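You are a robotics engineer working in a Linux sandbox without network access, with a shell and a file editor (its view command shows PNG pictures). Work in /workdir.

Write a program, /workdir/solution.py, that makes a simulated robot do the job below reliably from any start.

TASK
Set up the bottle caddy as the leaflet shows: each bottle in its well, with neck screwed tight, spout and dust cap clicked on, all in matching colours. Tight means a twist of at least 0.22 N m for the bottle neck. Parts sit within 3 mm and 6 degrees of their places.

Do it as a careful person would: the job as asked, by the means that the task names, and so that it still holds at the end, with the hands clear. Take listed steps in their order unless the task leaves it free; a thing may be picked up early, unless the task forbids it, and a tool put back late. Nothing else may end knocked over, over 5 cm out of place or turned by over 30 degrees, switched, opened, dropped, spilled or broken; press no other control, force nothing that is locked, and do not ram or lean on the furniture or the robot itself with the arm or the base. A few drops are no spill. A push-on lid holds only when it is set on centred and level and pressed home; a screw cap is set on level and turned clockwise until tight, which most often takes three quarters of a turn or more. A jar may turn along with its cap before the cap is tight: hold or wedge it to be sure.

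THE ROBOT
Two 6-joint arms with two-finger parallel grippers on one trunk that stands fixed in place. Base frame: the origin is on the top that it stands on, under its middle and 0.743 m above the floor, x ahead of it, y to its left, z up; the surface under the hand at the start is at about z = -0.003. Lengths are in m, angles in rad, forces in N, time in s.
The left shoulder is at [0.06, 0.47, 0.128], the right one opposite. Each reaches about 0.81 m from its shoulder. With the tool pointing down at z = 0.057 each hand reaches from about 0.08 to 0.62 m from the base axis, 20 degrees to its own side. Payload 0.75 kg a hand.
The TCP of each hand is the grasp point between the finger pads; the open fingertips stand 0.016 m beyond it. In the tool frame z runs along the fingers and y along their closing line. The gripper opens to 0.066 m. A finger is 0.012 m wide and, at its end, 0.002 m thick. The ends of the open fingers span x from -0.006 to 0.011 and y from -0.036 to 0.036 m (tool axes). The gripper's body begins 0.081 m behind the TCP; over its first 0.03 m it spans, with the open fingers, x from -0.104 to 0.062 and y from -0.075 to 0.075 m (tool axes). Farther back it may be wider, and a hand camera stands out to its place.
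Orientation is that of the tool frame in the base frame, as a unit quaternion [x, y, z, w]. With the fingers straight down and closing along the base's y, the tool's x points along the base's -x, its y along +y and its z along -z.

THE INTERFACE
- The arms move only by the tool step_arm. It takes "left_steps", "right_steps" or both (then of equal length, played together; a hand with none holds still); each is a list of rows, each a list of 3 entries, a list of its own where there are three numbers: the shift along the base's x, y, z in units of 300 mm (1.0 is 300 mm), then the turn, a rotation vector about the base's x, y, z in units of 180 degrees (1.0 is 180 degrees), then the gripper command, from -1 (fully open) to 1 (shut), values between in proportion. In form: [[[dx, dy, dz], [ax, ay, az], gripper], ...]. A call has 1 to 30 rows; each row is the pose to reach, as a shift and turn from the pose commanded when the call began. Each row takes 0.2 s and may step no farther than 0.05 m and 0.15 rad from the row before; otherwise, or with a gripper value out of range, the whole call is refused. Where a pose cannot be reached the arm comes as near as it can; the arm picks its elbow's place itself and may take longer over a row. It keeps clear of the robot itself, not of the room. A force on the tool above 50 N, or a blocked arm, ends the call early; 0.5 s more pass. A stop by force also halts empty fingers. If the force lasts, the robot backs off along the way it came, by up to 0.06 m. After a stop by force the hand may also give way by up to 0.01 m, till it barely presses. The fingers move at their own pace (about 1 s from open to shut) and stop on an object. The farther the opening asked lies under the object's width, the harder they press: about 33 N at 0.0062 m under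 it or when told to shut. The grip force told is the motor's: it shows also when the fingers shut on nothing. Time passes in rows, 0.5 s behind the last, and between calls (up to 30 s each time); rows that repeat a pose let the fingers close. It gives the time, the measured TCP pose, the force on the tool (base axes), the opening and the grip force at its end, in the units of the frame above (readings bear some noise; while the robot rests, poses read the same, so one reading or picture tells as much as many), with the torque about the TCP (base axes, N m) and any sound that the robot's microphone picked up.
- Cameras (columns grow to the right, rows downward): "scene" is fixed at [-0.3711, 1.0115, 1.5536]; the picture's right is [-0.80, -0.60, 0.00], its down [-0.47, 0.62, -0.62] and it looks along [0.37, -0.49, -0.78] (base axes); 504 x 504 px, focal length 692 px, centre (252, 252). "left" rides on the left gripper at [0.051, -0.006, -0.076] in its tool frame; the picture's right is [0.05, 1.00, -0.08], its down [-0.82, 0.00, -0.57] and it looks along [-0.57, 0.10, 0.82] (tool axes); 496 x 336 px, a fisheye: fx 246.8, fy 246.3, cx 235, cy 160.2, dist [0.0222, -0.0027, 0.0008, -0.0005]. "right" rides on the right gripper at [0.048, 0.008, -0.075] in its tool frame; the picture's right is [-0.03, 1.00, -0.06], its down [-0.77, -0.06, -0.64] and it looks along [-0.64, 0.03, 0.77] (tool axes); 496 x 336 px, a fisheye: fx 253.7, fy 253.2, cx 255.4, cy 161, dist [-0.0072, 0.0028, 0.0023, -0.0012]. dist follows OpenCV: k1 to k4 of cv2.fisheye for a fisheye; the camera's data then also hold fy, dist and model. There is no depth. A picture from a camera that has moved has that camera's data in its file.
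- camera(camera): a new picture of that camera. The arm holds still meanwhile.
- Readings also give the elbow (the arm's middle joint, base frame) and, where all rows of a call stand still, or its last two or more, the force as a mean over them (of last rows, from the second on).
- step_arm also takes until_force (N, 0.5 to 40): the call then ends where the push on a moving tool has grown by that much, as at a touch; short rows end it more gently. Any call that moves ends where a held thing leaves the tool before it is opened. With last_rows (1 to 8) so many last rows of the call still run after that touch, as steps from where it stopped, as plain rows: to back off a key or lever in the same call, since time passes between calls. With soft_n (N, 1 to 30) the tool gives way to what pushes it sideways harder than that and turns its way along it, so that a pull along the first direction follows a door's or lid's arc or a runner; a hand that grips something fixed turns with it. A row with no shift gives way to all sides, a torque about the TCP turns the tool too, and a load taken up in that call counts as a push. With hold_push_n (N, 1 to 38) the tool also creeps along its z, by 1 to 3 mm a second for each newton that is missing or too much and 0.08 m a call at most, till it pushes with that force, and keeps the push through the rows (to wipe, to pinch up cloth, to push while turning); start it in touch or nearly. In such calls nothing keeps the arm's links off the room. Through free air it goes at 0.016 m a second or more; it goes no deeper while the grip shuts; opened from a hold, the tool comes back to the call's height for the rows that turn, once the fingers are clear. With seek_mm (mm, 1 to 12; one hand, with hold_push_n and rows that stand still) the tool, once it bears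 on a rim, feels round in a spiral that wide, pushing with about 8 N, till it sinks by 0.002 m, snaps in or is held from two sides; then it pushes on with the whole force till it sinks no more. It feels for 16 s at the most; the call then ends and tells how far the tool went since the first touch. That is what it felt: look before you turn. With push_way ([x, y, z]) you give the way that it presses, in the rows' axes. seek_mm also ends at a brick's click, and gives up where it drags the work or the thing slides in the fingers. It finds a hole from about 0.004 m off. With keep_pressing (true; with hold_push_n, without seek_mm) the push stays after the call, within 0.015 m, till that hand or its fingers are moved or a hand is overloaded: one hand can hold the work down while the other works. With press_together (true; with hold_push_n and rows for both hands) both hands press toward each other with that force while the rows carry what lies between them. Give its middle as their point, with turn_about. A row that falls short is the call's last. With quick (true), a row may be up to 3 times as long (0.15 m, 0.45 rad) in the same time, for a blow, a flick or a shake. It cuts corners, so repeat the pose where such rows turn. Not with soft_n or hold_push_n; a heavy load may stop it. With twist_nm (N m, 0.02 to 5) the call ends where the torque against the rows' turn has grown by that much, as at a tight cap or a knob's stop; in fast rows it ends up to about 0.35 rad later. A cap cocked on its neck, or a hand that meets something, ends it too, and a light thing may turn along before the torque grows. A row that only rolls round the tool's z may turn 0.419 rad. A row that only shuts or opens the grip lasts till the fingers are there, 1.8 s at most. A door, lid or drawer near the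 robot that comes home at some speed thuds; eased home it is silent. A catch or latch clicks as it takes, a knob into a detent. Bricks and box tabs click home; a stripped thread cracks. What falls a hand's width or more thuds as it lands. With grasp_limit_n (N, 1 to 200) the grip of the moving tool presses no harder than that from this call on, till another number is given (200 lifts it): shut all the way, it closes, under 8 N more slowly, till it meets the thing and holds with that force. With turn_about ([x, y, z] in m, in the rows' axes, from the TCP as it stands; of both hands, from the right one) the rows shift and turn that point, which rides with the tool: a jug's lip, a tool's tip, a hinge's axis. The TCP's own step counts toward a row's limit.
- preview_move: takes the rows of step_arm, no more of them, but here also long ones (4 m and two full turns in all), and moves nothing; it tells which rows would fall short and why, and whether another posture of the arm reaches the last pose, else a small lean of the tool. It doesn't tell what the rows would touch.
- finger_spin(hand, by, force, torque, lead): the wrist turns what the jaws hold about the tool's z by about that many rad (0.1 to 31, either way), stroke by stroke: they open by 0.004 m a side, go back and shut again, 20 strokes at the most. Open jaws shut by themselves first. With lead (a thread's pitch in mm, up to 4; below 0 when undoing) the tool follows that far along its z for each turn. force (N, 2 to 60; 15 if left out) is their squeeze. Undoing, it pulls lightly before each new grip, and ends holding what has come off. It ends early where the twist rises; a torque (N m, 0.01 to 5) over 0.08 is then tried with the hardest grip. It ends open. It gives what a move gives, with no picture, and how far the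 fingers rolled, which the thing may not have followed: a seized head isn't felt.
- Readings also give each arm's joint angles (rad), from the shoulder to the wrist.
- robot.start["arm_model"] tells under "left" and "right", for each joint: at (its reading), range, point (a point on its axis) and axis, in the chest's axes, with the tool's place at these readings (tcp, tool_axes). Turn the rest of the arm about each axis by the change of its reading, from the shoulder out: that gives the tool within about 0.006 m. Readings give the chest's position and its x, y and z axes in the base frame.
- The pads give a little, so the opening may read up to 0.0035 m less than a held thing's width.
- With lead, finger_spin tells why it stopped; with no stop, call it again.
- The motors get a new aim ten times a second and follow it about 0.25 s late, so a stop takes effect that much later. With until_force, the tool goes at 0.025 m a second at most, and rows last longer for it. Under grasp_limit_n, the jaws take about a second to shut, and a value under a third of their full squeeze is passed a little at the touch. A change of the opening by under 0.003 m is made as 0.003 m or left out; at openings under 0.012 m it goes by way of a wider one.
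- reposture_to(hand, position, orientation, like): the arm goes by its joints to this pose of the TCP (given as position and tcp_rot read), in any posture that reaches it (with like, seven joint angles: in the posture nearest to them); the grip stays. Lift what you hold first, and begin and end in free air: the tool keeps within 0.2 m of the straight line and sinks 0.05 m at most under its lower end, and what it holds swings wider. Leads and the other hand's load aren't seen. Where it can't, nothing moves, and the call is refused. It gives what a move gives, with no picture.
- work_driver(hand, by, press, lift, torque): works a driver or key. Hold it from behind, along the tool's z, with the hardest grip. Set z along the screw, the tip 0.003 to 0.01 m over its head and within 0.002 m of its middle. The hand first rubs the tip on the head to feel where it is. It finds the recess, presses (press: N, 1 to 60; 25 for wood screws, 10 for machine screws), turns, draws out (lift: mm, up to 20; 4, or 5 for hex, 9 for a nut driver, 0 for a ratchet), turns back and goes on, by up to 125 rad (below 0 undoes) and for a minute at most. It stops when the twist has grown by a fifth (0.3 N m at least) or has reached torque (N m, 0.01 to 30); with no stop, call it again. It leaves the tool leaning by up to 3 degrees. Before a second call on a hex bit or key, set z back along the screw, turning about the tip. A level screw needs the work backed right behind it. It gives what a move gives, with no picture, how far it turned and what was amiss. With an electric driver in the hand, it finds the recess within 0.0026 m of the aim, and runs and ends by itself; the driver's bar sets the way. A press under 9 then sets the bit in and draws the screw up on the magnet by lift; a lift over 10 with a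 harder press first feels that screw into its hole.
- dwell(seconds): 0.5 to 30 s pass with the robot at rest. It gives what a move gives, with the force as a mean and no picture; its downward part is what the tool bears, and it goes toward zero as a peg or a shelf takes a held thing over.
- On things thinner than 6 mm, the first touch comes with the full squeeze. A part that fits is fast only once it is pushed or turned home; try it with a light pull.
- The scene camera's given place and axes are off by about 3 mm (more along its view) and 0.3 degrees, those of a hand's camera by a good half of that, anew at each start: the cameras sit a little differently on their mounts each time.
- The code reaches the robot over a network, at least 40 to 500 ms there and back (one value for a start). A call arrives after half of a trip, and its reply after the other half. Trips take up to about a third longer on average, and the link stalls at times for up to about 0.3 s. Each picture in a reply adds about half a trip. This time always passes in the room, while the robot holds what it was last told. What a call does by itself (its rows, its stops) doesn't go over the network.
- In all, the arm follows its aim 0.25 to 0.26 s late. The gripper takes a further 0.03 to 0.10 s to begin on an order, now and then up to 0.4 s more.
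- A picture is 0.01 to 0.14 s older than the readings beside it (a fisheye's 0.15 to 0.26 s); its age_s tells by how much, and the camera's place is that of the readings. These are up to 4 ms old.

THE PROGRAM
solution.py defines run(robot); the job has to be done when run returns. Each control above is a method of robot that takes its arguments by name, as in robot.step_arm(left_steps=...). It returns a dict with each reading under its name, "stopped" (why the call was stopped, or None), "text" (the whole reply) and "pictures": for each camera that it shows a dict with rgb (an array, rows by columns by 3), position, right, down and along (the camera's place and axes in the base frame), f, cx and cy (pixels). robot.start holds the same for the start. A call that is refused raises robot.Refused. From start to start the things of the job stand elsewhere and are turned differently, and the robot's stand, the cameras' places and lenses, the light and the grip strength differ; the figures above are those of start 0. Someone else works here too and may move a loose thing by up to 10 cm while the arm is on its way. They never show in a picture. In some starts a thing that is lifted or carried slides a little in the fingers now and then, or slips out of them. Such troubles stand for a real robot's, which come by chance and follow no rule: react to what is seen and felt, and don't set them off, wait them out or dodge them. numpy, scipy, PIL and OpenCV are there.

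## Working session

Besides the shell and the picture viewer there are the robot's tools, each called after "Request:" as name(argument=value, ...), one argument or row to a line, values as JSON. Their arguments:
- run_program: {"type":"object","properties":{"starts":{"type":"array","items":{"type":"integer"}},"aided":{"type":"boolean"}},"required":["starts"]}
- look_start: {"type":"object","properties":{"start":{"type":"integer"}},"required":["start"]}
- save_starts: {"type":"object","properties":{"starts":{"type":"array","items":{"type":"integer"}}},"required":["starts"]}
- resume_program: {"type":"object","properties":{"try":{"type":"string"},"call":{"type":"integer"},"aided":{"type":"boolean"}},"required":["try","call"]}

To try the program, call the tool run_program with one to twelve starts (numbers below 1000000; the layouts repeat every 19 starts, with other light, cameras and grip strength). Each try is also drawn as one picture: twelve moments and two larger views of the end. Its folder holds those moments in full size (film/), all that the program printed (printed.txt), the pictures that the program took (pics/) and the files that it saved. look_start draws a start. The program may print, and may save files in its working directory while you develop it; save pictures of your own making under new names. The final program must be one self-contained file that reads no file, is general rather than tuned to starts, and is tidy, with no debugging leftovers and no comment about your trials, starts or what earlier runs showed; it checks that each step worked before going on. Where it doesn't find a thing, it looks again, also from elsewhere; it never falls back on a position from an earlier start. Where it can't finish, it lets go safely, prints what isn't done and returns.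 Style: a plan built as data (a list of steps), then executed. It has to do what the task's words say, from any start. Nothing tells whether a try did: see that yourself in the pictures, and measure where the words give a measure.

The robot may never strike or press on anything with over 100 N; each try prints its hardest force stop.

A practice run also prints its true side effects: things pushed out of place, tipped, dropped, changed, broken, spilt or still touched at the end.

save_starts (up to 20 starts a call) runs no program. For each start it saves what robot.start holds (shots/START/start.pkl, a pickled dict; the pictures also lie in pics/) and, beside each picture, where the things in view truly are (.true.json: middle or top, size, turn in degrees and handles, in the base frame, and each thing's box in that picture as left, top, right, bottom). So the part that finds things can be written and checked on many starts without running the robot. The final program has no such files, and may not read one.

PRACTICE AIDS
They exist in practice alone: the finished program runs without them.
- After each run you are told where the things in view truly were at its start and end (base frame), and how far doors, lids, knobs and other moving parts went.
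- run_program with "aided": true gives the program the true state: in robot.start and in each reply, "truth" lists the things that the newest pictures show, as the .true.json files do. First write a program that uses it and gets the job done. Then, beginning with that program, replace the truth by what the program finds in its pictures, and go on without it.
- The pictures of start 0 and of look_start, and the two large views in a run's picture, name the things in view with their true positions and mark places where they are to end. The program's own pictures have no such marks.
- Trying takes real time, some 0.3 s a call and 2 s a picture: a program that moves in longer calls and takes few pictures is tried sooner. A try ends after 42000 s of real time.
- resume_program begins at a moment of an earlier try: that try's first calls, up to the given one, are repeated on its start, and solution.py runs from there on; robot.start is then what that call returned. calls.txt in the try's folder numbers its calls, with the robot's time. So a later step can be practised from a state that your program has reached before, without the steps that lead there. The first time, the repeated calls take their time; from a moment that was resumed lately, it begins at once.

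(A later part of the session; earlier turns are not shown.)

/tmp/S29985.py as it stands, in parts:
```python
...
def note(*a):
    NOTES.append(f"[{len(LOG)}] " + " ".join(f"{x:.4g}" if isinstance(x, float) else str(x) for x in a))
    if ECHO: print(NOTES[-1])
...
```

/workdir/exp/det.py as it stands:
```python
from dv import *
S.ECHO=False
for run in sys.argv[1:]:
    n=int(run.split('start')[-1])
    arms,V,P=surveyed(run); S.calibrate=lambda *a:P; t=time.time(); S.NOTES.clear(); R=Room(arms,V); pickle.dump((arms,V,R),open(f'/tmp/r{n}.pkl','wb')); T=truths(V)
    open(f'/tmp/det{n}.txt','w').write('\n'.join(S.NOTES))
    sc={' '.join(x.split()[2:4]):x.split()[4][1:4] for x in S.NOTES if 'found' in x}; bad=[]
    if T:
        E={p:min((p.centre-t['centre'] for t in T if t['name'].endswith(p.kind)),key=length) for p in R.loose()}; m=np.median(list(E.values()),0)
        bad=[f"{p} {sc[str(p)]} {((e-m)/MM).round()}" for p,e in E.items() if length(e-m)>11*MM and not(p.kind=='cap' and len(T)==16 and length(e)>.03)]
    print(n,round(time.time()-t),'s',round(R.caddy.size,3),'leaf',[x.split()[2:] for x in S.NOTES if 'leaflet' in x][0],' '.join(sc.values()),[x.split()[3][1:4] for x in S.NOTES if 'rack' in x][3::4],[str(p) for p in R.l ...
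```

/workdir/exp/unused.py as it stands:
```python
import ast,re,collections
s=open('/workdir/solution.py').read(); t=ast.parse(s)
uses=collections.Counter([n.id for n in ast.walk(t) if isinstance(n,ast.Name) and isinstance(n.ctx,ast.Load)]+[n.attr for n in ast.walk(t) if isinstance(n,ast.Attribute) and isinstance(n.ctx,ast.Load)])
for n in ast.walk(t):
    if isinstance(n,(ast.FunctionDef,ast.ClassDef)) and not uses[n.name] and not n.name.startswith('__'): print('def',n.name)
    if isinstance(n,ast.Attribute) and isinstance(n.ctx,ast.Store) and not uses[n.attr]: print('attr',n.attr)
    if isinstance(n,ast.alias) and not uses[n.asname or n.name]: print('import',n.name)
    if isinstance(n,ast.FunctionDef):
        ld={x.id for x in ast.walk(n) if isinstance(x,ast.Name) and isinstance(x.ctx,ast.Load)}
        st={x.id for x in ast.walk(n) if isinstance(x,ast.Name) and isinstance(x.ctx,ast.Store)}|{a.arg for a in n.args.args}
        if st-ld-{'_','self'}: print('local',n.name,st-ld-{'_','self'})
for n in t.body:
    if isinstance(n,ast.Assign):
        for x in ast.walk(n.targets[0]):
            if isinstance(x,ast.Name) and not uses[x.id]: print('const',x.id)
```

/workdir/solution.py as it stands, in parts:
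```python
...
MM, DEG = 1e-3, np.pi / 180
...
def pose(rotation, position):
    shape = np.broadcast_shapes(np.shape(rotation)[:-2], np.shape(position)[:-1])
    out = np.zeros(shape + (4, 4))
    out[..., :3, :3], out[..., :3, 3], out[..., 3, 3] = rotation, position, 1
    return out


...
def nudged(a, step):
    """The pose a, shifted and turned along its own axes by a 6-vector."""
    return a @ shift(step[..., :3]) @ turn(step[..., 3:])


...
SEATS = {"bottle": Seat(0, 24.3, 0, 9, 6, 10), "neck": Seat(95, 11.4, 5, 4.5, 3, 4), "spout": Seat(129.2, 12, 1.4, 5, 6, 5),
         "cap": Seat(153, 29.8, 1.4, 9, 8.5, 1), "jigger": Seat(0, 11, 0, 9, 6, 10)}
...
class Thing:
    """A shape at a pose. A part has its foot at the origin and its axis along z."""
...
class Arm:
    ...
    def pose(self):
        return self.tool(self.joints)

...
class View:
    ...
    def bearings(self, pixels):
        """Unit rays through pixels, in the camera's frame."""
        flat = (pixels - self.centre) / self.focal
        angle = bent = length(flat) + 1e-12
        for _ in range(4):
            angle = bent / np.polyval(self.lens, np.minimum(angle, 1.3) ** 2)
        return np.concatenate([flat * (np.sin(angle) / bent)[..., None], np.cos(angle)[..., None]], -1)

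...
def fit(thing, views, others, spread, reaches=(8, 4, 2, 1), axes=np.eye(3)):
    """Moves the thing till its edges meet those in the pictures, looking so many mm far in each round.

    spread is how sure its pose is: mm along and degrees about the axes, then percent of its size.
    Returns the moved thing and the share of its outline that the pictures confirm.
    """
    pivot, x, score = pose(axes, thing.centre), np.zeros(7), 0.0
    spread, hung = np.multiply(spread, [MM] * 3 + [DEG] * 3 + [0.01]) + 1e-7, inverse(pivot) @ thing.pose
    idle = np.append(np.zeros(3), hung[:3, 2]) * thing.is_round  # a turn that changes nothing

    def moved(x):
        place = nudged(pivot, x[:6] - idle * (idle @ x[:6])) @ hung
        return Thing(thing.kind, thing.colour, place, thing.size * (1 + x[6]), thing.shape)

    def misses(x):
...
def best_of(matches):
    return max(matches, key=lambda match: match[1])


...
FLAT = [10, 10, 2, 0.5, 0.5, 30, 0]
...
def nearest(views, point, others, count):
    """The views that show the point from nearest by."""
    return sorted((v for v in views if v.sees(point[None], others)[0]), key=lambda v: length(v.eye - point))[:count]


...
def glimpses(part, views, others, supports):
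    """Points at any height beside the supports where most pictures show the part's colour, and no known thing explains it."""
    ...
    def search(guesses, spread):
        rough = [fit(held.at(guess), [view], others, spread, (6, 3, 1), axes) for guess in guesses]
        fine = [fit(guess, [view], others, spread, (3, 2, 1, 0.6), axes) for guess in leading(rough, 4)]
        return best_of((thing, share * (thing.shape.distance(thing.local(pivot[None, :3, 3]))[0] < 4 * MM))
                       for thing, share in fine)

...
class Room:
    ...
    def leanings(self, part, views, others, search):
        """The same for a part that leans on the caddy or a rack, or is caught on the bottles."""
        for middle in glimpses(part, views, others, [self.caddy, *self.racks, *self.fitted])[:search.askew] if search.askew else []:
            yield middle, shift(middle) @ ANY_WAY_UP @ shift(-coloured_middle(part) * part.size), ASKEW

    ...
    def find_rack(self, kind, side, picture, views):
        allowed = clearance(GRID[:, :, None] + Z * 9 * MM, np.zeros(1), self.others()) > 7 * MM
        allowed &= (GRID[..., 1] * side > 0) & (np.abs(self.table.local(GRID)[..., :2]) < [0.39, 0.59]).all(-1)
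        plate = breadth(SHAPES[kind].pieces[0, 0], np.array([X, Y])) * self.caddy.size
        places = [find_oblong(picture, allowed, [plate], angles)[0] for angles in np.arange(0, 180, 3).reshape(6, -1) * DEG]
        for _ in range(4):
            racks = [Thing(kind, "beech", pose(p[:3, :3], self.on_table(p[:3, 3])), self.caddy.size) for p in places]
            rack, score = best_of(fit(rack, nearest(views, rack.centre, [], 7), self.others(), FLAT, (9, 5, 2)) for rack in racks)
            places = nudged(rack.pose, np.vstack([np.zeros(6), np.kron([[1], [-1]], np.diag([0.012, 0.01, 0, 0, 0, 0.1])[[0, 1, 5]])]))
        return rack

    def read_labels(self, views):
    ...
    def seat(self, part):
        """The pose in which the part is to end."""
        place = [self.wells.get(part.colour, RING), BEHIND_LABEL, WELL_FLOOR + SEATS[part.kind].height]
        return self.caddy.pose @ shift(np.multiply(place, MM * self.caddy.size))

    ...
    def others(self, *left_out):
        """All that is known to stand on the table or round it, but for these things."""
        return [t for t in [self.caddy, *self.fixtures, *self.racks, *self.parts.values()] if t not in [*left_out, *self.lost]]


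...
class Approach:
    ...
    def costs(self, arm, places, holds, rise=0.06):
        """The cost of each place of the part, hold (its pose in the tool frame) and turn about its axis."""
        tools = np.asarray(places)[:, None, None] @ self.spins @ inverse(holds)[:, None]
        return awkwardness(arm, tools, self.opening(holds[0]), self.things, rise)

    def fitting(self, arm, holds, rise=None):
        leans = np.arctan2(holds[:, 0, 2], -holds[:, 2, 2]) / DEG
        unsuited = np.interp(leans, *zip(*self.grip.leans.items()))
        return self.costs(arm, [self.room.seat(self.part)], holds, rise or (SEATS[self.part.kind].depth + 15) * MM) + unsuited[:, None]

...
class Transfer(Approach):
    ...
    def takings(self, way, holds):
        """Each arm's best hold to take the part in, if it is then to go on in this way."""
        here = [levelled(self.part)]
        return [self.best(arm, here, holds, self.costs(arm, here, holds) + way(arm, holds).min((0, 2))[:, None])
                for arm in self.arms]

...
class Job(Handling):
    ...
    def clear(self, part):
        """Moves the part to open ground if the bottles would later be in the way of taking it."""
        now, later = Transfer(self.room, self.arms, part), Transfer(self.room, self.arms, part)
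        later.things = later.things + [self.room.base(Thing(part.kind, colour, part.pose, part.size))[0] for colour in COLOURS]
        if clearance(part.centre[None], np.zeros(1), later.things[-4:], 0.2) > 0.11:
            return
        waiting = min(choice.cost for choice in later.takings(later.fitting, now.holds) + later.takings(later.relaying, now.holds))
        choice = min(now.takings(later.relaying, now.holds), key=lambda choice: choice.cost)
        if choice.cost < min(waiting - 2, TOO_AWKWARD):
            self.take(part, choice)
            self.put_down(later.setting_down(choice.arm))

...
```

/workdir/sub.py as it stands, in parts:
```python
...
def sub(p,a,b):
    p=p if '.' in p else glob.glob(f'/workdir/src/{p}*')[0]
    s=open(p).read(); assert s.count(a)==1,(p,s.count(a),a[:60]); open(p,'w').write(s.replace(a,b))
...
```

```bash
cd /workdir && cat > /tmp/e.py <<'E'
from sub import *
sub('45','pivot, x, score = pose(axes, thing.centre), np.zeros(7), 0.0','pivot, x = pose(axes, thing.centre), np.zeros(7)')
sub('57','''        for _ in range(4):
            racks = [Thing(kind''','''        steps = np.vstack([np.zeros(6), np.kron([[1], [-1]], np.diag([0.012, 0.01, 0, 0, 0, 0.1])[[0, 1, 5]])])
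        for _ in range(4):
            racks = [Thing(kind''')
sub('57','''            rack, score = best_of(fit(rack, nearest(views, rack.centre, [], 7), self.others(), FLAT, (9, 5, 2)) for rack in racks)
            note(kind, score, rack.centre)
            places = nudged(rack.pose, np.vstack([np.zeros(6), np.kron([[1], [-1]], np.diag([0.012, 0.01, 0, 0, 0, 0.1])[[0, 1, 5]])]))
''','''            rack, _ = best_of(fit(rack, nearest(views, rack.centre, [], 7), self.others(), FLAT, (9, 5, 2)) for rack in racks)
            note(kind, _, rack.centre)
            places = nudged(rack.pose, steps)
''')
sub('57','''        for middle in glimpses(part, views, others, [self.caddy, *self.racks, *self.fitted])[:search.askew] if search.askew else []:''',
'''        supports = [self.caddy, *self.racks, *self.fitted]
        for middle in glimpses(part, views, others, supports)[:search.askew] if search.askew else []:''')
sub('65','''        return self.costs(arm, [self.room.seat(self.part)], holds, rise or (SEATS[self.part.kind].depth + 15) * MM) + unsuited[:, None]''',
'''        rise = rise or (SEATS[self.part.kind].depth + 15) * MM
        return self.costs(arm, [self.room.seat(self.part)], holds, rise) + unsuited[:, None]''')
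sub('80','waiting = min(choice.cost for choice in later.takings(later.fitting, now.holds) + later.takings(later.relaying, now.holds))',
'waiting = min(choice.cost for way in (later.fitting, later.relaying) for choice in later.takings(way, now.holds))')
E
PYTHONPATH=. python3 /tmp/e.py; python3 build.py final; awk 'length>130' solution.py | wc -l; python3 exp/unused.py; timeout 300 ./py exp/det.py 043_start130; cat src/60_hands.py; python3 build.py
```

```text
2074 lines
0
local glide {'aim'}
def insert
def tighten
def click
130 51 s 1.003 leaf ['14', '14', '417.7'] .78 .81 .85 .78 .87 .82 .73 .78 .79 .86 .78 .87 .86 .91 .94 .91 .81 ['.47', '.44'] [] []
# ---------------------------------------------------------------- moving and looking

# Hand poses for the left arm, mirrored for the right one: x, y, z, yaw and pitch in degrees.
HOME = (0.36, 0.40, 0.28, 0, 0)
SURVEY = [(0.43, 0.27, 0.31, 70, 40), (0.38, 0.26, 0.31, 85, 20), (0.33, 0.38, 0.28, 110, -20), (0.12, 0.07, 0.29, 0, 10),
          (0.15, 0.11, 0.30, 0, -20), (0.18, 0.08, 0.24, 10, -20), (0.48, 0.15, 0.25, 0, -20), (0.14, 0.19, 0.28, -150, 40),
          (0.23, 0.15, 0.32, -150, 40), (0.48, 0.08, 0.28, -170, 40), (0.48, 0.18, 0.27, -140, 40),
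          (0.48, 0.32, 0.29, -180, 40), (0.45, 0.46, 0.31, -90, 30), (0.43, 0.10, 0.24, -70, -30), (0.39, 0.36, 0.26, -40, -10)]

# The space in which a loose part may stand, and what the arms keep out of till they have seen the room.
CLUTTER = fixture("clutter", block(900, 900, -100, 120))
UNSEEN = [CLUTTER, fixture("wall", block(900, 100, 0, 900, y=-650)), fixture("counter", block(900, 200, 0, 225, y=760)),
          fixture("leaflet", block(10, 330, 0, 340), shift([0.43, 0.03, 0]) @ turn(Y, 30 * DEG)), POLE]


def stance(arm, x, y, z, yaw, pitch):
    return shift([x, y * arm.sign, z]) @ turn(Z, yaw * arm.sign * DEG) @ turn(Y, np.pi + pitch * DEG)


class Hands:
    """Both arms, and the model of the room that they move in. One arm works while the other waits at HOME."""

    def __init__(self, robot):
        self.link = Link(robot)
        self.arms = [Arm(self.link, "left"), Arm(self.link, "right")]
        self.room, self.busy = None, self.arms[1]
        for arm in self.arms:
            arm.start_anew()

    @property
    def carrier(self):
        """The arm that holds a part, if any."""
        return next((arm for arm in self.arms if arm.load), None)

    def space(self, arm, *more):
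        """A function that tells how much room the arm and its load have at any joint angles."""
        things = [*self.room.obstacles(arm.load), *more] if self.room else UNSEEN
        loads = [arm.load.at(arm.hold).spheres() + [0, 0, 0, 0.03 * arm.has_slipped]] if arm.load else []
        return lambda q: clearance(*arm.bulk(q, max(arm.width, arm.opening), *loads), things)

    def aloft(self, arm, q):
        """Joint angles near these at which the arm is above all loose parts."""
        lifts, swings = np.meshgrid(np.arange(0, 0.26, 0.02), np.arange(0, 0.8, 0.05))
        tries = arm.joints_for(arm.within_reach(shift(lifts[..., None] * Z) @ arm.tool(q))) - swings[..., None] * np.eye(6)[1]
        cost = lifts + 0.6 * swings + 9 * (0.02 - self.space(arm, CLUTTER)(tries)).clip(0) + 9 * (arm.leeway(tries) < 0)
        return tries.reshape(-1, 6)[cost.argmin()]

    def travel(self, arm, tool):
        """Takes the arm up, and over the loose parts to above a pose."""
        goal = arm.joints_for(arm.within_reach(tool))
        if self.busy is not arm:
            self.travel(self.busy, stance(self.busy, *HOME))
            self.busy = arm
        start = self.aloft(arm, arm.meant)
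        arm.glide([*arm.route(arm.meant, start, self.space(arm)),
                   *arm.route(start, self.aloft(arm, goal), self.space(arm, CLUTTER))])

    def reach(self, arm, tool):
        arm.glide(arm.route(arm.meant, arm.joints_for(arm.within_reach(tool)), self.space(arm)))

    def look(self, arm):
        view = View(arm, self.link("camera", camera=arm.side)["pictures"][arm.side])
        if arm.holds_on:
            arm.load.pose = view.tool @ arm.hold
        return view

    def survey(self):
        """Looks over the whole table, and makes or renews the model of it. What stays in doubt is looked at from close by."""
        views = []
        for arm, place in itertools.product(self.arms, SURVEY + [HOME]):
            arm.opening = arm.opening if arm.load else FULL_OPENING
            self.travel(arm, stance(arm, *place))
            views.append(self.look(arm))
        note(setattr(self, "overview", views))
        if self.room:
            self.room.renew(views)
        else:
            self.room = Room(self.arms, views)
        for part in self.room.doubtful(views, 0.45):
            with suppress(Setback):
                self.locate(part)

    def look_round(self, point, others):
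        """Views of a point from up to three sides."""
        sides = turn(Z, np.arange(0, 360, 20) * DEG)[:, None] @ turn(Y, np.array([160, 180, 200, 225]) * DEG)
        tools, options, views = shift(point) @ sides.reshape(-1, 4, 4) @ shift([0.035, 0, -0.18]), [], []
        for arm in (arm for arm in self.arms if not arm.load):
            arm.opening, q = FULL_OPENING, arm.joints_for(tools)
            for tool in tools[(arm.leeway(q) > 0.03) & (self.space(arm, CLUTTER)(q) > 0.02)]:
                eye = carry(tool, arm.mount[:3, 3])
                hidden = any(thing.entry(eye, unit(point - eye)[None]).min() < length(point - eye) - 0.02 for thing in others)
                options.append((arm, tool, eye, hidden))

        def worth(arm, _, eye, hidden):
            return min([0.14] + [length(eye - view.eye) for view in views]) - 0.03 * (arm is not self.busy) - hidden

        for _ in range(min(3, len(options))):
            arm, tool, *_ = max(options, key=lambda option: worth(*option))
            self.travel(arm, tool)
            views.append(self.look(arm))
        return views

    def locate(self, part):
        """Looks for the part round where it was last known to be. Returns the views."""
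        height = self.room.seat(part)[2, 3] if self.room.caddy.lies_under(part.centre) else 0.03
        views = self.look_round(np.append(part.centre[:2], min(part.centre[2], height)), self.room.others(part))
        self.room.relocate(part, views)
        return views

    def come_over(self, arm, tool):
        """Takes the arm to above a pose, and makes sure from there that nothing has been moved."""
        self.travel(arm, tool)
        view = self.look(arm)
        if self.room.over_caddy(tool[:3, 3]):
            self.room.follow_caddy([view])
        for part in self.room.missing(view):
            before = part.centre
            self.locate(part)
            if part in self.room.lost or length(part.centre - before) > 8 * MM:
                raise (Setback if part in self.room.lost else Surprise)(f"the {part} has been moved")
            self.travel(arm, tool)
2182 lines
```

Request:
run_program(
  starts=[137,138,139,140,141,142,143,144,145,146,147,148],
)

```text
start 137: the program ran to its end; ended at 2107 s after 1437 calls; force stops 0; side effects: none; picture: runs/044_start137/film.png
truly, at the start (base frame, m): lime bottle middle [0.549, 0.468, 0.054], turned 154.0 degrees; orange bottle middle [0.447, 0.274, 0.054], turned 54.0 degrees; hibiscus bottle middle [0.589, 0.264, 0.054], turned -151.0 degrees; agave bottle middle [0.419, -0.002, 0.054], turned -9.0 degrees; copper jigger middle [0.182, -0.057, 0.043], turned 99.0 degrees; bottle neck middle [0.527, -0.433, 0.022], turned -64.0 degrees; pour spout middle [0.228, -0.474, 0.009], turned 11.0 degrees; dust cap middle [0.169, 0.253, 0.005], turned 85.0 degrees; bottle neck middle [0.275, -0.58, 0.022], turned -72.0 degrees; pour spout middle [0.309, -0.478, 0.01], turned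 -15.0 degrees; dust cap middle [0.303, 0.212, 0.005], turned 75.0 degrees; bottle neck middle [0.558, -0.301, 0.022], turned -5.0 degrees; pour spout middle [0.322, -0.296, 0.01], turned 157.0 degrees; dust cap middle [0.538, 0.324, 0.005], turned 110.0 degrees; bottle neck middle [0.078, -0.284, 0.022], turned 168.0 degrees; pour spout middle [0.082, -0.218, 0.01], turned 177.0 degrees
truly, at the end (base frame, m): lime bottle middle [0.301, 0.128, 0.074], turned 179.0 degrees; orange bottle middle [0.3, 0.043, 0.074], turned -91.0 degrees; hibiscus bottle middle [0.298, -0.041, 0.074], turned 89.0 degrees; agave bottle middle [0.296, -0.125, 0.074], turned -1.0 degrees; copper jigger middle [0.294, -0.204, 0.063], turned 144.0 degrees; bottle neck middle [0.301, 0.128, 0.144], turned 66.0 degrees; pour spout middle [0.301, 0.128, 0.185], turned -126.0 degrees; dust cap middle [0.301, 0.128, 0.201], turned -158.0 degrees; bottle neck middle [0.3, 0.043, 0.144], turned -31.0 degrees; pour spout middle [0.3, 0.043, 0.185], turned -171.0 degrees; dust cap middle [0.3, 0.043, 0.201], turned -141.0 degrees; bottle neck middle [0.298, -0.041, 0.144], turned 126.0 degrees; pour spout middle [0.298, -0.041, 0.185], turned -84.0 degrees; dust cap middle [0.298, -0.041, 0.201], turned -175.0 degrees; bottle neck middle [0.296, -0.125, 0.144], turned 132.0 degrees; pour spout middle [0.296, -0.125, 0.185], turned -113.0 degrees
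The caddy is set up.

start 138: the program ran to its end; ended at 2191 s after 1445 calls; force stops 0; side effects: none; picture: runs/044_start138/film.png
truly, at the start (base frame, m): lime bottle middle [0.119, 0.331, 0.049], turned -111.0 degrees; orange bottle middle [0.337, 0.284, 0.049], turned 173.0 degrees; hibiscus bottle middle [0.344, -0.366, 0.049], turned -41.0 degrees; agave bottle middle [0.352, 0.453, 0.049], turned 154.0 degrees; copper jigger middle [0.461, 0.402, 0.039], turned 38.0 degrees; bottle neck middle [0.413, -0.16, 0.02], turned -30.0 degrees; pour spout middle [0.349, -0.3, 0.009], turned 100.0 degrees; dust cap middle [0.24, 0.227, 0.005], turned 144.0 degrees; bottle neck middle [0.213, -0.451, 0.02], turned -4.0 degrees; pour spout middle [0.555, -0.258, 0.009], turned -41.0 degrees; dust cap middle [0.329, 0.372, 0.005], turned 77.0 degrees; bottle neck middle [0.561, -0.466, 0.02], turned -75.0 degrees; pour spout middle [0.351, -0.464, 0.009], turned -64.0 degrees; dust cap middle [0.438, 0.216, 0.005], turned 131.0 degrees; bottle neck middle [0.172, -0.083, 0.02], turned 40.0 degrees; pour spout middle [0.25, -0.268, 0.009], turned 2.0 degrees
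truly, at the end (base frame, m): lime bottle middle [0.337, 0.149, 0.066], turned -92.0 degrees; orange bottle middle [0.335, 0.075, 0.066], turned 88.0 degrees; hibiscus bottle middle [0.332, 0.001, 0.066], turned -93.0 degrees; agave bottle middle [0.33, -0.073, 0.066], turned -92.0 degrees; copper jigger middle [0.327, -0.142, 0.056], turned 70.0 degrees; bottle neck middle [0.337, 0.149, 0.128], turned -16.0 degrees; pour spout middle [0.337, 0.149, 0.164], turned -124.0 degrees; dust cap middle [0.337, 0.149, 0.178], turned 75.0 degrees; bottle neck middle [0.335, 0.075, 0.128], turned 10.0 degrees; pour spout middle [0.335, 0.075, 0.164], turned -174.0 degrees; dust cap middle [0.335, 0.075, 0.178], turned -144.0 degrees; bottle neck middle [0.332, 0.001, 0.128], turned -15.0 degrees; pour spout middle [0.332, 0.001, 0.164], turned -162.0 degrees; dust cap middle [0.332, 0.001, 0.178], turned 154.0 degrees; bottle neck middle [0.33, -0.073, 0.128], turned 85.0 degrees; pour spout middle [0.33, -0.073, 0.164], turned -53.0 degrees
The caddy is set up.

start 139: the program ran to its end; ended at 2276 s after 1543 calls; force stops 0; side effects: none; picture: runs/044_start139/film.png
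truly, at the start (base frame, m): lime bottle middle [0.363, 0.411, 0.048], turned -93.0 degrees; orange bottle middle [0.407, -0.06, 0.048], turned -1.0 degrees; hibiscus bottle middle [0.595, 0.303, 0.048], turned -165.0 degrees; agave bottle middle [0.437, 0.124, 0.048], turned 127.0 degrees; copper jigger middle [0.188, 0.26, 0.039], turned -2.0 degrees; bottle neck middle [0.238, 0.075, 0.019], turned -148.0 degrees; pour spout middle [0.472, -0.477, 0.009], turned 34.0 degrees; dust cap middle [0.39, 0.334, 0.005], turned -152.0 degrees; bottle neck middle [0.118, -0.349, 0.019], turned 171.0 degrees; pour spout middle [0.376, -0.457, 0.009], turned -72.0 degrees; dust cap middle [0.293, 0.218, 0.018], turned -155.0 degrees; bottle neck middle [0.094, -0.231, 0.019], turned 101.0 degrees; pour spout middle [0.252, -0.301, 0.009], turned -116.0 degrees; dust cap middle [0.463, 0.417, 0.005], turned 33.0 degrees; bottle neck middle [0.161, -0.079, 0.019], turned 16.0 degrees; pour spout middle [0.513, -0.342, 0.009], turned -60.0 degrees
truly, at the end (base frame, m): lime bottle middle [0.333, 0.133, 0.066], turned 173.0 degrees; orange bottle middle [0.324, 0.059, 0.066], turned -7.0 degrees; hibiscus bottle middle [0.314, -0.014, 0.066], turned 82.0 degrees; agave bottle middle [0.304, -0.089, 0.066], turned 173.0 degrees; copper jigger middle [0.295, -0.159, 0.056], turned 79.0 degrees; bottle neck middle [0.333, 0.133, 0.128], turned -75.0 degrees; pour spout middle [0.333, 0.133, 0.164], turned -169.0 degrees; dust cap middle [0.333, 0.133, 0.178], turned -135.0 degrees; bottle neck middle [0.324, 0.059, 0.128], turned -115.0 degrees; pour spout middle [0.324, 0.059, 0.164], turned 179.0 degrees; dust cap middle [0.324, 0.059, 0.178], turned -151.0 degrees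; bottle neck middle [0.314, -0.014, 0.128], turned 148.0 degrees; pour spout middle [0.314, -0.014, 0.164], turned -31.0 degrees; dust cap middle [0.314, -0.014, 0.178], turned 173.0 degrees; bottle neck middle [0.304, -0.089, 0.128], turned -105.0 degrees; pour spout middle [0.304, -0.089, 0.164], turned -77.0 degrees
insert orange neck: the orange neck is not where it should be
insert yellow cap: the yellow cap does not go in
The caddy is set up.

start 140: the program ran to its end; ended at 2272 s after 1409 calls; force stops 0; side effects: none; picture: runs/044_start140/film.png
truly, at the start (base frame, m): lime bottle middle [0.513, 0.413, 0.055], turned 174.0 degrees; orange bottle middle [0.44, 0.028, 0.055], turned -134.0 degrees; hibiscus bottle middle [0.401, 0.335, 0.055], turned 18.0 degrees; agave bottle middle [0.339, -0.333, 0.055], turned -91.0 degrees; copper jigger middle [0.059, 0.212, 0.044], turned 147.0 degrees; bottle neck middle [0.13, 0.046, 0.023], turned -70.0 degrees; pour spout middle [0.329, -0.426, 0.011], turned 19.0 degrees; dust cap middle [0.37, 0.51, 0.006], turned 179.0 degrees; bottle neck middle [0.183, -0.336, 0.023], turned -167.0 degrees; pour spout middle [0.386, -0.21, 0.011], turned -56.0 degrees; dust cap middle [0.231, 0.222, 0.006], turned 119.0 degrees; bottle neck middle [0.198, -0.102, 0.023], turned 137.0 degrees; pour spout middle [0.263, -0.419, 0.011], turned -142.0 degrees; dust cap middle [0.309, 0.4, 0.006], turned 53.0 degrees; bottle neck middle [0.565, -0.28, 0.023], turned 58.0 degrees; pour spout middle [0.271, -0.318, 0.011], turned -2.0 degrees
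truly, at the end (base frame, m): lime bottle middle [0.317, 0.171, 0.075], turned 87.0 degrees; orange bottle middle [0.314, 0.086, 0.075], turned 177.0 degrees; hibiscus bottle middle [0.309, 0.002, 0.075], turned -3.0 degrees; agave bottle middle [0.304, -0.082, 0.075], turned 86.0 degrees; copper jigger middle [0.301, -0.161, 0.064], turned 144.0 degrees; bottle neck middle [0.317, 0.171, 0.145], turned -169.0 degrees; pour spout middle [0.317, 0.171, 0.186], turned -167.0 degrees; dust cap middle [0.317, 0.171, 0.202], turned -173.0 degrees; bottle neck middle [0.314, 0.086, 0.145], turned -112.0 degrees; pour spout middle [0.314, 0.086, 0.186], turned -168.0 degrees; dust cap middle [0.314, 0.086, 0.202], turned 170.0 degrees; bottle neck middle [0.309, 0.002, 0.145], turned -111.0 degrees; pour spout middle [0.309, 0.002, 0.186], turned -159.0 degrees; dust cap middle [0.309, 0.002, 0.202], turned 154.0 degrees; bottle neck middle [0.304, -0.082, 0.145], turned 92.0 degrees; pour spout middle [0.304, -0.082, 0.186], turned -79.0 degrees
The caddy is set up.

start 141: the program ran to its end; ended at 2474 s after 1533 calls; force stops 0; side effects: none; picture: runs/044_start141/film.png
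truly, at the start (base frame, m): lime bottle middle [0.47, 0.2, 0.043], turned 28.0 degrees; orange bottle middle [0.422, 0.431, 0.043], turned 33.0 degrees; hibiscus bottle middle [0.436, -0.133, 0.043], turned 142.0 degrees; agave bottle middle [0.204, 0.336, 0.043], turned -172.0 degrees; copper jigger middle [0.484, 0.333, 0.033], turned -66.0 degrees; bottle neck middle [0.334, -0.52, 0.014], turned 163.0 degrees; pour spout middle [0.189, -0.301, 0.003], turned -165.0 degrees; dust cap middle [0.436, 0.039, -0.001], turned 150.0 degrees; bottle neck middle [0.337, -0.371, 0.014], turned 142.0 degrees; pour spout middle [0.245, -0.491, 0.003], turned -93.0 degrees; dust cap middle [0.2, 0.194, -0.001], turned 105.0 degrees; bottle neck middle [0.148, -0.045, 0.014], turned -89.0 degrees; pour spout middle [0.189, -0.403, 0.003], turned -27.0 degrees; dust cap middle [0.394, 0.22, -0.001], turned 155.0 degrees; bottle neck middle [0.554, -0.354, 0.014], turned -157.0 degrees; pour spout middle [0.54, -0.269, 0.003], turned 150.0 degrees
truly, at the end (base frame, m): lime bottle middle [0.353, 0.085, 0.06], turned -96.0 degrees; orange bottle middle [0.344, 0.009, 0.06], turned -96.0 degrees; hibiscus bottle middle [0.335, -0.065, 0.06], turned 174.0 degrees; agave bottle middle [0.327, -0.14, 0.06], turned -6.0 degrees; copper jigger middle [0.319, -0.21, 0.05], turned 36.0 degrees; bottle neck middle [0.353, 0.085, 0.123], turned -103.0 degrees; bottle neck middle [0.344, 0.009, 0.123], turned 39.0 degrees; dust cap middle [0.344, 0.009, 0.174], turned 171.0 degrees; bottle neck middle [0.335, -0.065, 0.123], turned 138.0 degrees; pour spout middle [0.335, -0.065, 0.16], turned -109.0 degrees; dust cap middle [0.335, -0.065, 0.174], turned 16.0 degrees; bottle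 neck middle [0.327, -0.14, 0.123], turned -123.0 degrees; pour spout middle [0.327, -0.14, 0.16], turned -60.0 degrees; dust cap middle [0.327, -0.14, 0.174], turned -42.0 degrees; parts holder middle [0.417, -0.359, 0.003], turned -86.0 degrees; parts holder middle [0.354, 0.272, 0.006], turned -111.0 degrees
The caddy is set up.

start 142: the program ran to its end; ended at 3187 s after 1842 calls; force stops 0; side effects: none; picture: runs/044_start142/film.png
truly, at the start (base frame, m): lime bottle middle [0.112, -0.014, 0.046], turned 100.0 degrees; orange bottle middle [0.369, 0.26, 0.046], turned 118.0 degrees; hibiscus bottle middle [0.342, 0.464, 0.046], turned -1.0 degrees; agave bottle middle [0.46, 0.43, 0.046], turned 14.0 degrees; copper jigger middle [0.456, -0.035, 0.035], turned 3.0 degrees; bottle neck middle [0.05, -0.322, 0.015], turned 45.0 degrees; pour spout middle [0.483, -0.427, 0.003], turned -95.0 degrees; dust cap middle [0.227, 0.019, -0.001], turned 173.0 degrees; bottle neck middle [0.154, -0.156, 0.015], turned -94.0 degrees; pour spout middle [0.498, -0.256, 0.003], turned -62.0 degrees; dust cap middle [0.595, 0.313, -0.001], turned 52.0 degrees; bottle neck middle [0.165, -0.268, 0.015], turned -97.0 degrees; pour spout middle [0.457, -0.495, 0.003], turned -94.0 degrees; dust cap middle [0.494, 0.158, -0.001], turned -22.0 degrees; bottle neck middle [0.203, -0.536, 0.015], turned -67.0 degrees; pour spout middle [0.495, -0.314, 0.003], turned -14.0 degrees
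truly, at the end (base frame, m): lime bottle middle [0.329, 0.116, 0.064], turned -9.0 degrees; orange bottle middle [0.317, 0.037, 0.064], turned 81.0 degrees; hibiscus bottle middle [0.305, -0.043, 0.064], turned -99.0 degrees; agave bottle middle [0.292, -0.122, 0.064], turned -99.0 degrees; copper jigger middle [0.281, -0.196, 0.054], turned 41.0 degrees; bottle neck middle [0.329, 0.116, 0.131], turned -86.0 degrees; pour spout middle [0.329, 0.116, 0.17], turned -144.0 degrees; dust cap middle [0.329, 0.116, 0.185], turned 164.0 degrees; bottle neck middle [0.317, 0.037, 0.131], turned 92.0 degrees; pour spout middle [0.317, 0.037, 0.17], turned -77.0 degrees; dust cap middle [0.317, 0.037, 0.185], turned 166.0 degrees; bottle neck middle [0.305, -0.043, 0.131], turned 102.0 degrees; pour spout middle [0.305, -0.043, 0.17], turned -154.0 degrees; dust cap middle [0.305, -0.043, 0.185], turned 54.0 degrees; bottle neck middle [0.292, -0.122, 0.131], turned 29.0 degrees; pour spout middle [0.292, -0.122, 0.17], turned -47.0 degrees
insert green neck: the green neck is not seen on its seat
insert green neck: the green neck is not where it should be
insert red cap: the red cap does not go in
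insert yellow cap: the yellow bottle is not where it should be
insert yellow cap: the yellow cap is not seen on its seat
The caddy is set up.

start 143: the program ran to its end; ended at 2034 s after 1418 calls; force stops 0; side effects: none; picture: runs/044_start143/film.png
truly, at the start (base frame, m): lime bottle middle [0.144, 0.354, 0.047], turned 106.0 degrees; orange bottle middle [0.438, -0.021, 0.047], turned -101.0 degrees; hibiscus bottle middle [0.464, 0.424, 0.047], turned -50.0 degrees; agave bottle middle [0.332, 0.369, 0.047], turned 91.0 degrees; copper jigger middle [0.125, -0.104, 0.037], turned 171.0 degrees; bottle neck middle [0.286, -0.454, 0.015], turned 8.0 degrees; pour spout middle [0.168, -0.299, 0.003], turned -107.0 degrees; dust cap middle [0.438, 0.325, -0.001], turned 122.0 degrees; bottle neck middle [0.272, -0.285, 0.015], turned -27.0 degrees; pour spout middle [0.382, -0.22, 0.003], turned 117.0 degrees; dust cap middle [0.153, 0.09, -0.001], turned -135.0 degrees; bottle neck middle [0.358, -0.326, 0.015], turned -132.0 degrees; pour spout middle [0.352, -0.464, 0.003], turned 88.0 degrees; dust cap middle [0.489, 0.34, -0.001], turned 138.0 degrees; bottle neck middle [0.582, -0.204, 0.015], turned -67.0 degrees; pour spout middle [0.413, 0.108, 0.003], turned -155.0 degrees
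truly, at the end (base frame, m): lime bottle middle [0.313, 0.179, 0.067], turned -179.0 degrees; orange bottle middle [0.315, 0.096, 0.067], turned 1.0 degrees; hibiscus bottle middle [0.317, 0.013, 0.067], turned -179.0 degrees; agave bottle middle [0.319, -0.07, 0.067], turned -179.0 degrees; copper jigger middle [0.32, -0.147, 0.056], turned 65.0 degrees; bottle neck middle [0.313, 0.179, 0.136], turned -96.0 degrees; pour spout middle [0.313, 0.179, 0.177], turned -150.0 degrees; dust cap middle [0.313, 0.179, 0.192], turned 175.0 degrees; bottle neck middle [0.315, 0.096, 0.136], turned -9.0 degrees; pour spout middle [0.315, 0.096, 0.177], turned -164.0 degrees; dust cap middle [0.315, 0.096, 0.192], turned 163.0 degrees; bottle neck middle [0.317, 0.013, 0.136], turned 36.0 degrees; pour spout middle [0.317, 0.013, 0.177], turned -171.0 degrees; dust cap middle [0.317, 0.013, 0.192], turned 152.0 degrees; bottle neck middle [0.319, -0.07, 0.136], turned 52.0 degrees; pour spout middle [0.319, -0.07, 0.177], turned 162.0 degrees
insert red spout: the red spout is not where it should be
The caddy is set up.

start 144: the program ran to its end; ended at 2918 s after 1691 calls; force stops 0; side effects: none; picture: runs/044_start144/film.png
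truly, at the start (base frame, m): lime bottle middle [0.353, 0.315, 0.05], turned -75.0 degrees; orange bottle middle [0.308, 0.409, 0.05], turned 73.0 degrees; hibiscus bottle middle [0.436, 0.143, 0.05], turned 117.0 degrees; agave bottle middle [0.635, 0.354, 0.05], turned 97.0 degrees; copper jigger middle [0.061, -0.32, 0.04], turned 81.0 degrees; bottle neck middle [0.555, -0.279, 0.02], turned -168.0 degrees; pour spout middle [0.502, -0.395, 0.009], turned -86.0 degrees; dust cap middle [0.147, 0.242, 0.005], turned -148.0 degrees; bottle neck middle [0.355, -0.318, 0.02], turned 64.0 degrees; pour spout middle [0.442, -0.153, 0.01], turned -130.0 degrees; dust cap middle [0.451, 0.261, 0.005], turned 103.0 degrees; pour spout middle [0.457, -0.494, 0.009], turned -25.0 degrees; dust cap middle [0.29, 0.326, 0.005], turned 114.0 degrees; bottle neck middle [0.276, -0.332, 0.02], turned 5.0 degrees; pour spout middle [0.437, 0.031, 0.01], turned -66.0 degrees; dust cap middle [0.212, 0.098, 0.006], turned -154.0 degrees
truly, at the end (base frame, m): lime bottle middle [0.33, 0.127, 0.067], turned -8.0 degrees; orange bottle middle [0.319, 0.052, 0.067], turned -98.0 degrees; hibiscus bottle middle [0.309, -0.022, 0.067], turned 172.0 degrees; agave bottle middle [0.3, -0.098, 0.067], turned 83.0 degrees; copper jigger middle [0.29, -0.168, 0.057], turned -137.0 degrees; bottle neck middle [0.33, 0.127, 0.13], turned -31.0 degrees; pour spout middle [0.33, 0.127, 0.167], turned -180.0 degrees; dust cap middle [0.33, 0.127, 0.181], turned 75.0 degrees; bottle neck middle [0.319, 0.052, 0.13], turned -99.0 degrees; pour spout middle [0.319, 0.052, 0.167], turned -29.0 degrees; dust cap middle [0.319, 0.052, 0.181], turned -151.0 degrees; bottle neck middle [0.309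, -0.022, 0.13], turned -64.0 degrees; pour spout middle [0.309, -0.022, 0.167], turned -147.0 degrees; dust cap middle [0.309, -0.022, 0.181], turned 136.0 degrees; bottle neck middle [0.3, -0.098, 0.13], turned -37.0 degrees; pour spout middle [0.3, -0.098, 0.167], turned 178.0 degrees
insert yellow bottle: the yellow bottle does not go in
The caddy is set up.

start 145: the program ran to its end; ended at 2429 s after 1438 calls; force stops 0; side effects: none; picture: runs/044_start145/film.png
truly, at the start (base frame, m): lime bottle middle [0.416, 0.397, 0.046], turned -158.0 degrees; orange bottle middle [0.199, 0.147, 0.046], turned -100.0 degrees; hibiscus bottle middle [0.251, 0.537, 0.046], turned 52.0 degrees; agave bottle middle [0.533, 0.498, 0.046], turned -155.0 degrees; copper jigger middle [0.144, 0.037, 0.036], turned -107.0 degrees; bottle neck middle [0.267, -0.415, 0.018], turned 76.0 degrees; pour spout middle [0.498, -0.179, 0.007], turned -134.0 degrees; dust cap middle [0.253, 0.459, 0.003], turned 173.0 degrees; bottle neck middle [0.112, -0.121, 0.018], turned 105.0 degrees; pour spout middle [0.152, -0.325, 0.007], turned -86.0 degrees; dust cap middle [0.49, 0.386, 0.003], turned 161.0 degrees; bottle neck middle [0.218, -0.269, 0.018], turned -46.0 degrees; pour spout middle [0.373, -0.519, 0.007], turned -27.0 degrees; dust cap middle [0.176, 0.289, 0.003], turned 134.0 degrees; bottle neck middle [0.024, -0.151, 0.018], turned -130.0 degrees; pour spout middle [0.481, -0.455, 0.007], turned 31.0 degrees
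truly, at the end (base frame, m): lime bottle middle [0.302, 0.143, 0.063], turned 86.0 degrees; orange bottle middle [0.297, 0.07, 0.063], turned 176.0 degrees; hibiscus bottle middle [0.291, -0.003, 0.063], turned -94.0 degrees; agave bottle middle [0.286, -0.075, 0.063], turned -4.0 degrees; copper jigger middle [0.28, -0.144, 0.053], turned -129.0 degrees; bottle neck middle [0.302, 0.143, 0.124], turned -176.0 degrees; pour spout middle [0.302, 0.143, 0.159], turned -147.0 degrees; dust cap middle [0.302, 0.143, 0.172], turned 78.0 degrees; bottle neck middle [0.297, 0.07, 0.124], turned 0.0 degrees; pour spout middle [0.297, 0.07, 0.159], turned -139.0 degrees; dust cap middle [0.297, 0.07, 0.172], turned -148.0 degrees; bottle neck middle [0.291, -0.003, 0.124], turned 45.0 degrees; pour spout middle [0.291, -0.003, 0.159], turned -28.0 degrees; dust cap middle [0.291, -0.003, 0.172], turned -144.0 degrees; bottle neck middle [0.286, -0.075, 0.124], turned -9.0 degrees; pour spout middle [0.286, -0.075, 0.159], turned -131.0 degrees
insert yellow bottle: the yellow bottle does not sit right
insert red cap: the red cap does not sit right
insert red cap: the red cap does not come off its bottle
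The caddy is set up.

start 146: the program ran to its end; ended at 2068 s after 1448 calls; force stops 0; side effects: none; picture: runs/044_start146/film.png
truly, at the start (base frame, m): lime bottle middle [0.22, -0.441, 0.046], turned -79.0 degrees; orange bottle middle [0.395, 0.278, 0.046], turned -11.0 degrees; hibiscus bottle middle [0.461, 0.18, 0.046], turned 145.0 degrees; agave bottle middle [0.487, 0.344, 0.046], turned -171.0 degrees; copper jigger middle [0.148, 0.172, 0.035], turned 115.0 degrees; bottle neck middle [0.589, -0.333, 0.014], turned 61.0 degrees; pour spout middle [0.444, -0.156, 0.003], turned -13.0 degrees; dust cap middle [0.442, 0.452, -0.002], turned 63.0 degrees; bottle neck middle [0.381, -0.467, 0.014], turned -126.0 degrees; pour spout middle [0.291, -0.341, 0.003], turned -107.0 degrees; dust cap middle [0.219, 0.265, -0.002], turned -137.0 degrees; bottle neck middle [0.127, -0.216, 0.014], turned 77.0 degrees; pour spout middle [0.515, -0.289, 0.003], turned -17.0 degrees; dust cap middle [0.339, 0.407, -0.002], turned 70.0 degrees; bottle neck middle [0.228, -0.223, 0.014], turned -26.0 degrees; pour spout middle [0.251, -0.052, 0.003], turned 100.0 degrees
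truly, at the end (base frame, m): lime bottle middle [0.351, 0.139, 0.064], turned 170.0 degrees; orange bottle middle [0.336, 0.059, 0.064], turned -100.0 degrees; hibiscus bottle middle [0.322, -0.022, 0.064], turned 170.0 degrees; agave bottle middle [0.308, -0.101, 0.064], turned 170.0 degrees; copper jigger middle [0.294, -0.175, 0.054], turned 121.0 degrees; bottle neck middle [0.351, 0.139, 0.132], turned -33.0 degrees; pour spout middle [0.351, 0.139, 0.172], turned -153.0 degrees; dust cap middle [0.351, 0.139, 0.186], turned 28.0 degrees; bottle neck middle [0.336, 0.059, 0.132], turned -9.0 degrees; pour spout middle [0.336, 0.059, 0.172], turned -157.0 degrees; dust cap middle [0.336, 0.059, 0.186], turned 73.0 degrees; bottle neck middle [0.322, -0.022, 0.132], turned -2.0 degrees; pour spout middle [0.322, -0.022, 0.172], turned -48.0 degrees; dust cap middle [0.322, -0.022, 0.186], turned -167.0 degrees; bottle neck middle [0.308, -0.101, 0.132], turned 124.0 degrees; pour spout middle [0.308, -0.101, 0.172], turned -48.0 degrees
insert copper jigger: the copper jigger does not sit right
The caddy is set up.

start 147: the program ran to its end; ended at 1908 s after 1313 calls; force stops 0; side effects: none; picture: runs/044_start147/film.png
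truly, at the start (base frame, m): lime bottle middle [0.406, 0.259, 0.047], turned -76.0 degrees; orange bottle middle [0.595, 0.306, 0.047], turned -116.0 degrees; hibiscus bottle middle [0.566, -0.252, 0.047], turned 92.0 degrees; agave bottle middle [0.351, 0.497, 0.047], turned -47.0 degrees; copper jigger middle [0.456, 0.024, 0.037], turned 165.0 degrees; bottle neck middle [0.444, -0.088, 0.016], turned -2.0 degrees; pour spout middle [0.423, -0.171, 0.005], turned -35.0 degrees; dust cap middle [0.165, 0.155, 0.0], turned 93.0 degrees; bottle neck middle [0.145, 0.09, 0.016], turned 47.0 degrees; pour spout middle [0.142, -0.229, 0.005], turned -158.0 degrees; dust cap middle [0.509, 0.354, 0.0], turned 95.0 degrees; bottle neck middle [0.307, -0.327, 0.016], turned 149.0 degrees; pour spout middle [0.514, -0.404, 0.005], turned -105.0 degrees; dust cap middle [0.505, 0.298, 0.0], turned 96.0 degrees; bottle neck middle [0.193, -0.316, 0.016], turned -135.0 degrees; pour spout middle [0.328, -0.501, 0.005], turned 25.0 degrees
truly, at the end (base frame, m): lime bottle middle [0.342, 0.153, 0.066], turned -95.0 degrees; orange bottle middle [0.335, 0.073, 0.066], turned -96.0 degrees; hibiscus bottle middle [0.328, -0.006, 0.066], turned -96.0 degrees; agave bottle middle [0.32, -0.086, 0.066], turned 85.0 degrees; copper jigger middle [0.313, -0.16, 0.055], turned 158.0 degrees; bottle neck middle [0.342, 0.153, 0.132], turned 6.0 degrees; pour spout middle [0.342, 0.153, 0.171], turned 154.0 degrees; dust cap middle [0.342, 0.153, 0.186], turned 162.0 degrees; bottle neck middle [0.335, 0.073, 0.132], turned -171.0 degrees; pour spout middle [0.335, 0.073, 0.171], turned -171.0 degrees; dust cap middle [0.335, 0.073, 0.186], turned -149.0 degrees; bottle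 neck middle [0.328, -0.006, 0.132], turned -36.0 degrees; pour spout middle [0.328, -0.006, 0.171], turned -145.0 degrees; dust cap middle [0.328, -0.006, 0.186], turned -143.0 degrees; bottle neck middle [0.32, -0.086, 0.132], turned -111.0 degrees; pour spout middle [0.32, -0.086, 0.171], turned -71.0 degrees
The caddy is set up.

start 148: the program ran to its end; ended at 2087 s after 1306 calls; force stops 0; side effects: none; picture: runs/044_start148/film.png
truly, at the start (base frame, m): lime bottle middle [0.331, 0.542, 0.045], turned -96.0 degrees; orange bottle middle [0.345, 0.371, 0.045], turned -165.0 degrees; hibiscus bottle middle [0.419, 0.3, 0.045], turned 169.0 degrees; agave bottle middle [0.114, 0.002, 0.045], turned 162.0 degrees; copper jigger middle [0.607, 0.338, 0.035], turned 9.0 degrees; bottle neck middle [0.274, -0.501, 0.017], turned -65.0 degrees; pour spout middle [0.499, -0.328, 0.006], turned 146.0 degrees; dust cap middle [0.185, 0.16, 0.002], turned 121.0 degrees; bottle neck middle [0.374, -0.15, 0.017], turned -45.0 degrees; pour spout middle [0.221, -0.03, 0.006], turned -25.0 degrees; dust cap middle [0.155, 0.331, 0.002], turned 150.0 degrees; bottle neck middle [0.555, -0.246, 0.017], turned -64.0 degrees; pour spout middle [0.47, -0.434, 0.006], turned 106.0 degrees; dust cap middle [0.371, 0.474, 0.003], turned 49.0 degrees; bottle neck middle [0.034, -0.116, 0.017], turned -64.0 degrees; pour spout middle [0.131, -0.293, 0.006], turned -154.0 degrees
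truly, at the end (base frame, m): lime bottle middle [0.309, 0.144, 0.061], turned 177.0 degrees; orange bottle middle [0.304, 0.073, 0.061], turned 176.0 degrees; hibiscus bottle middle [0.3, 0.001, 0.061], turned 87.0 degrees; agave bottle middle [0.295, -0.071, 0.061], turned -93.0 degrees; copper jigger middle [0.292, -0.138, 0.052], turned -39.0 degrees; bottle neck middle [0.309, 0.144, 0.121], turned 1.0 degrees; pour spout middle [0.309, 0.144, 0.157], turned -164.0 degrees; dust cap middle [0.309, 0.144, 0.17], turned 18.0 degrees; bottle neck middle [0.304, 0.073, 0.121], turned 108.0 degrees; pour spout middle [0.304, 0.073, 0.157], turned -165.0 degrees; dust cap middle [0.304, 0.073, 0.17], turned 170.0 degrees; bottle neck middle [0.3, 0.001, 0.121], turned 15.0 degrees; pour spout middle [0.3, 0.001, 0.157], turned -176.0 degrees; dust cap middle [0.3, 0.001, 0.17], turned 148.0 degrees; bottle neck middle [0.295, -0.071, 0.121], turned -164.0 degrees; pour spout middle [0.295, -0.071, 0.157], turned -76.0 degrees
insert red spout: the red spout does not sit right
The caddy is set up.
```

```bash
cd /workdir; for r in runs/044_*; do echo ${r#runs/044_} snaps $(grep -c "heard: snap" $r/notes.txt) other $(grep -o "heard: [a-z ,]*" $r/notes.txt | grep -v "snap$" | sort | uniq -c | tr '\n' ' ') yaw $(grep "^\[[0-9]*\]  *caddy" $r/notes.txt | awk '{printf "%.0f\n",$NF}' | uniq | tr '\n' ' ' | cut -c1-110); done; grep "^\[[0-9]*\]  *caddy" runs/044_start146/notes.txt | sed 's/  */ /g' | awk '{y=$NF; if (NR>1 && (y-p>1.2||p-y>1.2)) print; p=y}'
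```

```text
start137 snaps 8 other yaw 1 -2 -1 -2 -1 -2 -1 -2 -1 -2 -1 -2
start138 snaps 8 other yaw 1 -1 -2 -1 -2 -1 -2 -1 -2 -1 -2 -1 -2 -1 -2 -1 -2 -1 -2 -1
start139 snaps 8 other yaw 1 -7 -8 -7 -8 -7 -8 -7 -8 -7 -5 -8 -7 -8 -7 -8
start140 snaps 8 other yaw 1 -2 -3 -2 -3 -2 -3 -2 -3 -2 -3 -2 -3 -2 -3 -2 -3 -2 -4 -3 -2 -3
start141 snaps 8 other yaw 1 -7 -6 -7 -6 -7 -6 -7 -6 -5 -7 -6 -7
start142 snaps 8 other 1 heard: thud yaw 1 -9 -8 -9 -8 -7 -9 -8 -9 -8 0 -8 -9 -8 -9 -8 -9 -8 -9 -8 -9 -10 -9 -8 -9 0 -9
start143 snaps 8 other yaw 1 0 1 0 1 0 1 0 -0 0 1 -0 0 1 0 -0 0 -0
start144 snaps 8 other yaw 1 -7 -8 -7 -8 -7 -8 -7 -8 -7 -8 -7 -8 -7 -8 -7 -8 -7 -5 -7 -8 -7 -8
start145 snaps 8 other yaw 1 -3 -4 -3 -4 -3 -4 -6 -4 1 -4
start146 snaps 8 other yaw 1 -2 -1 -2 -4 -9 -10 -11 -10 -11 -10 -9 -10 -11 -10 -11
start147 snaps 8 other yaw 1 -5 -6 -5 -6 -5 -6 -5 -6 -5 -6 -5 -6 -5 -6 -5 -6 -5
start148 snaps 8 other yaw 1 -4 -3 -4 -3 -4 -3 -4 -3 -4 -3 -4 -3 -4 -3 -4
[155] caddy 0.73 [-1. 0.2 0. ] -1.774
[438] caddy 1.74 [-3.7 1.2 -0. ] -3.845
[536] caddy 2.24 [-2.8 2.8 -0. ] -9.153
```

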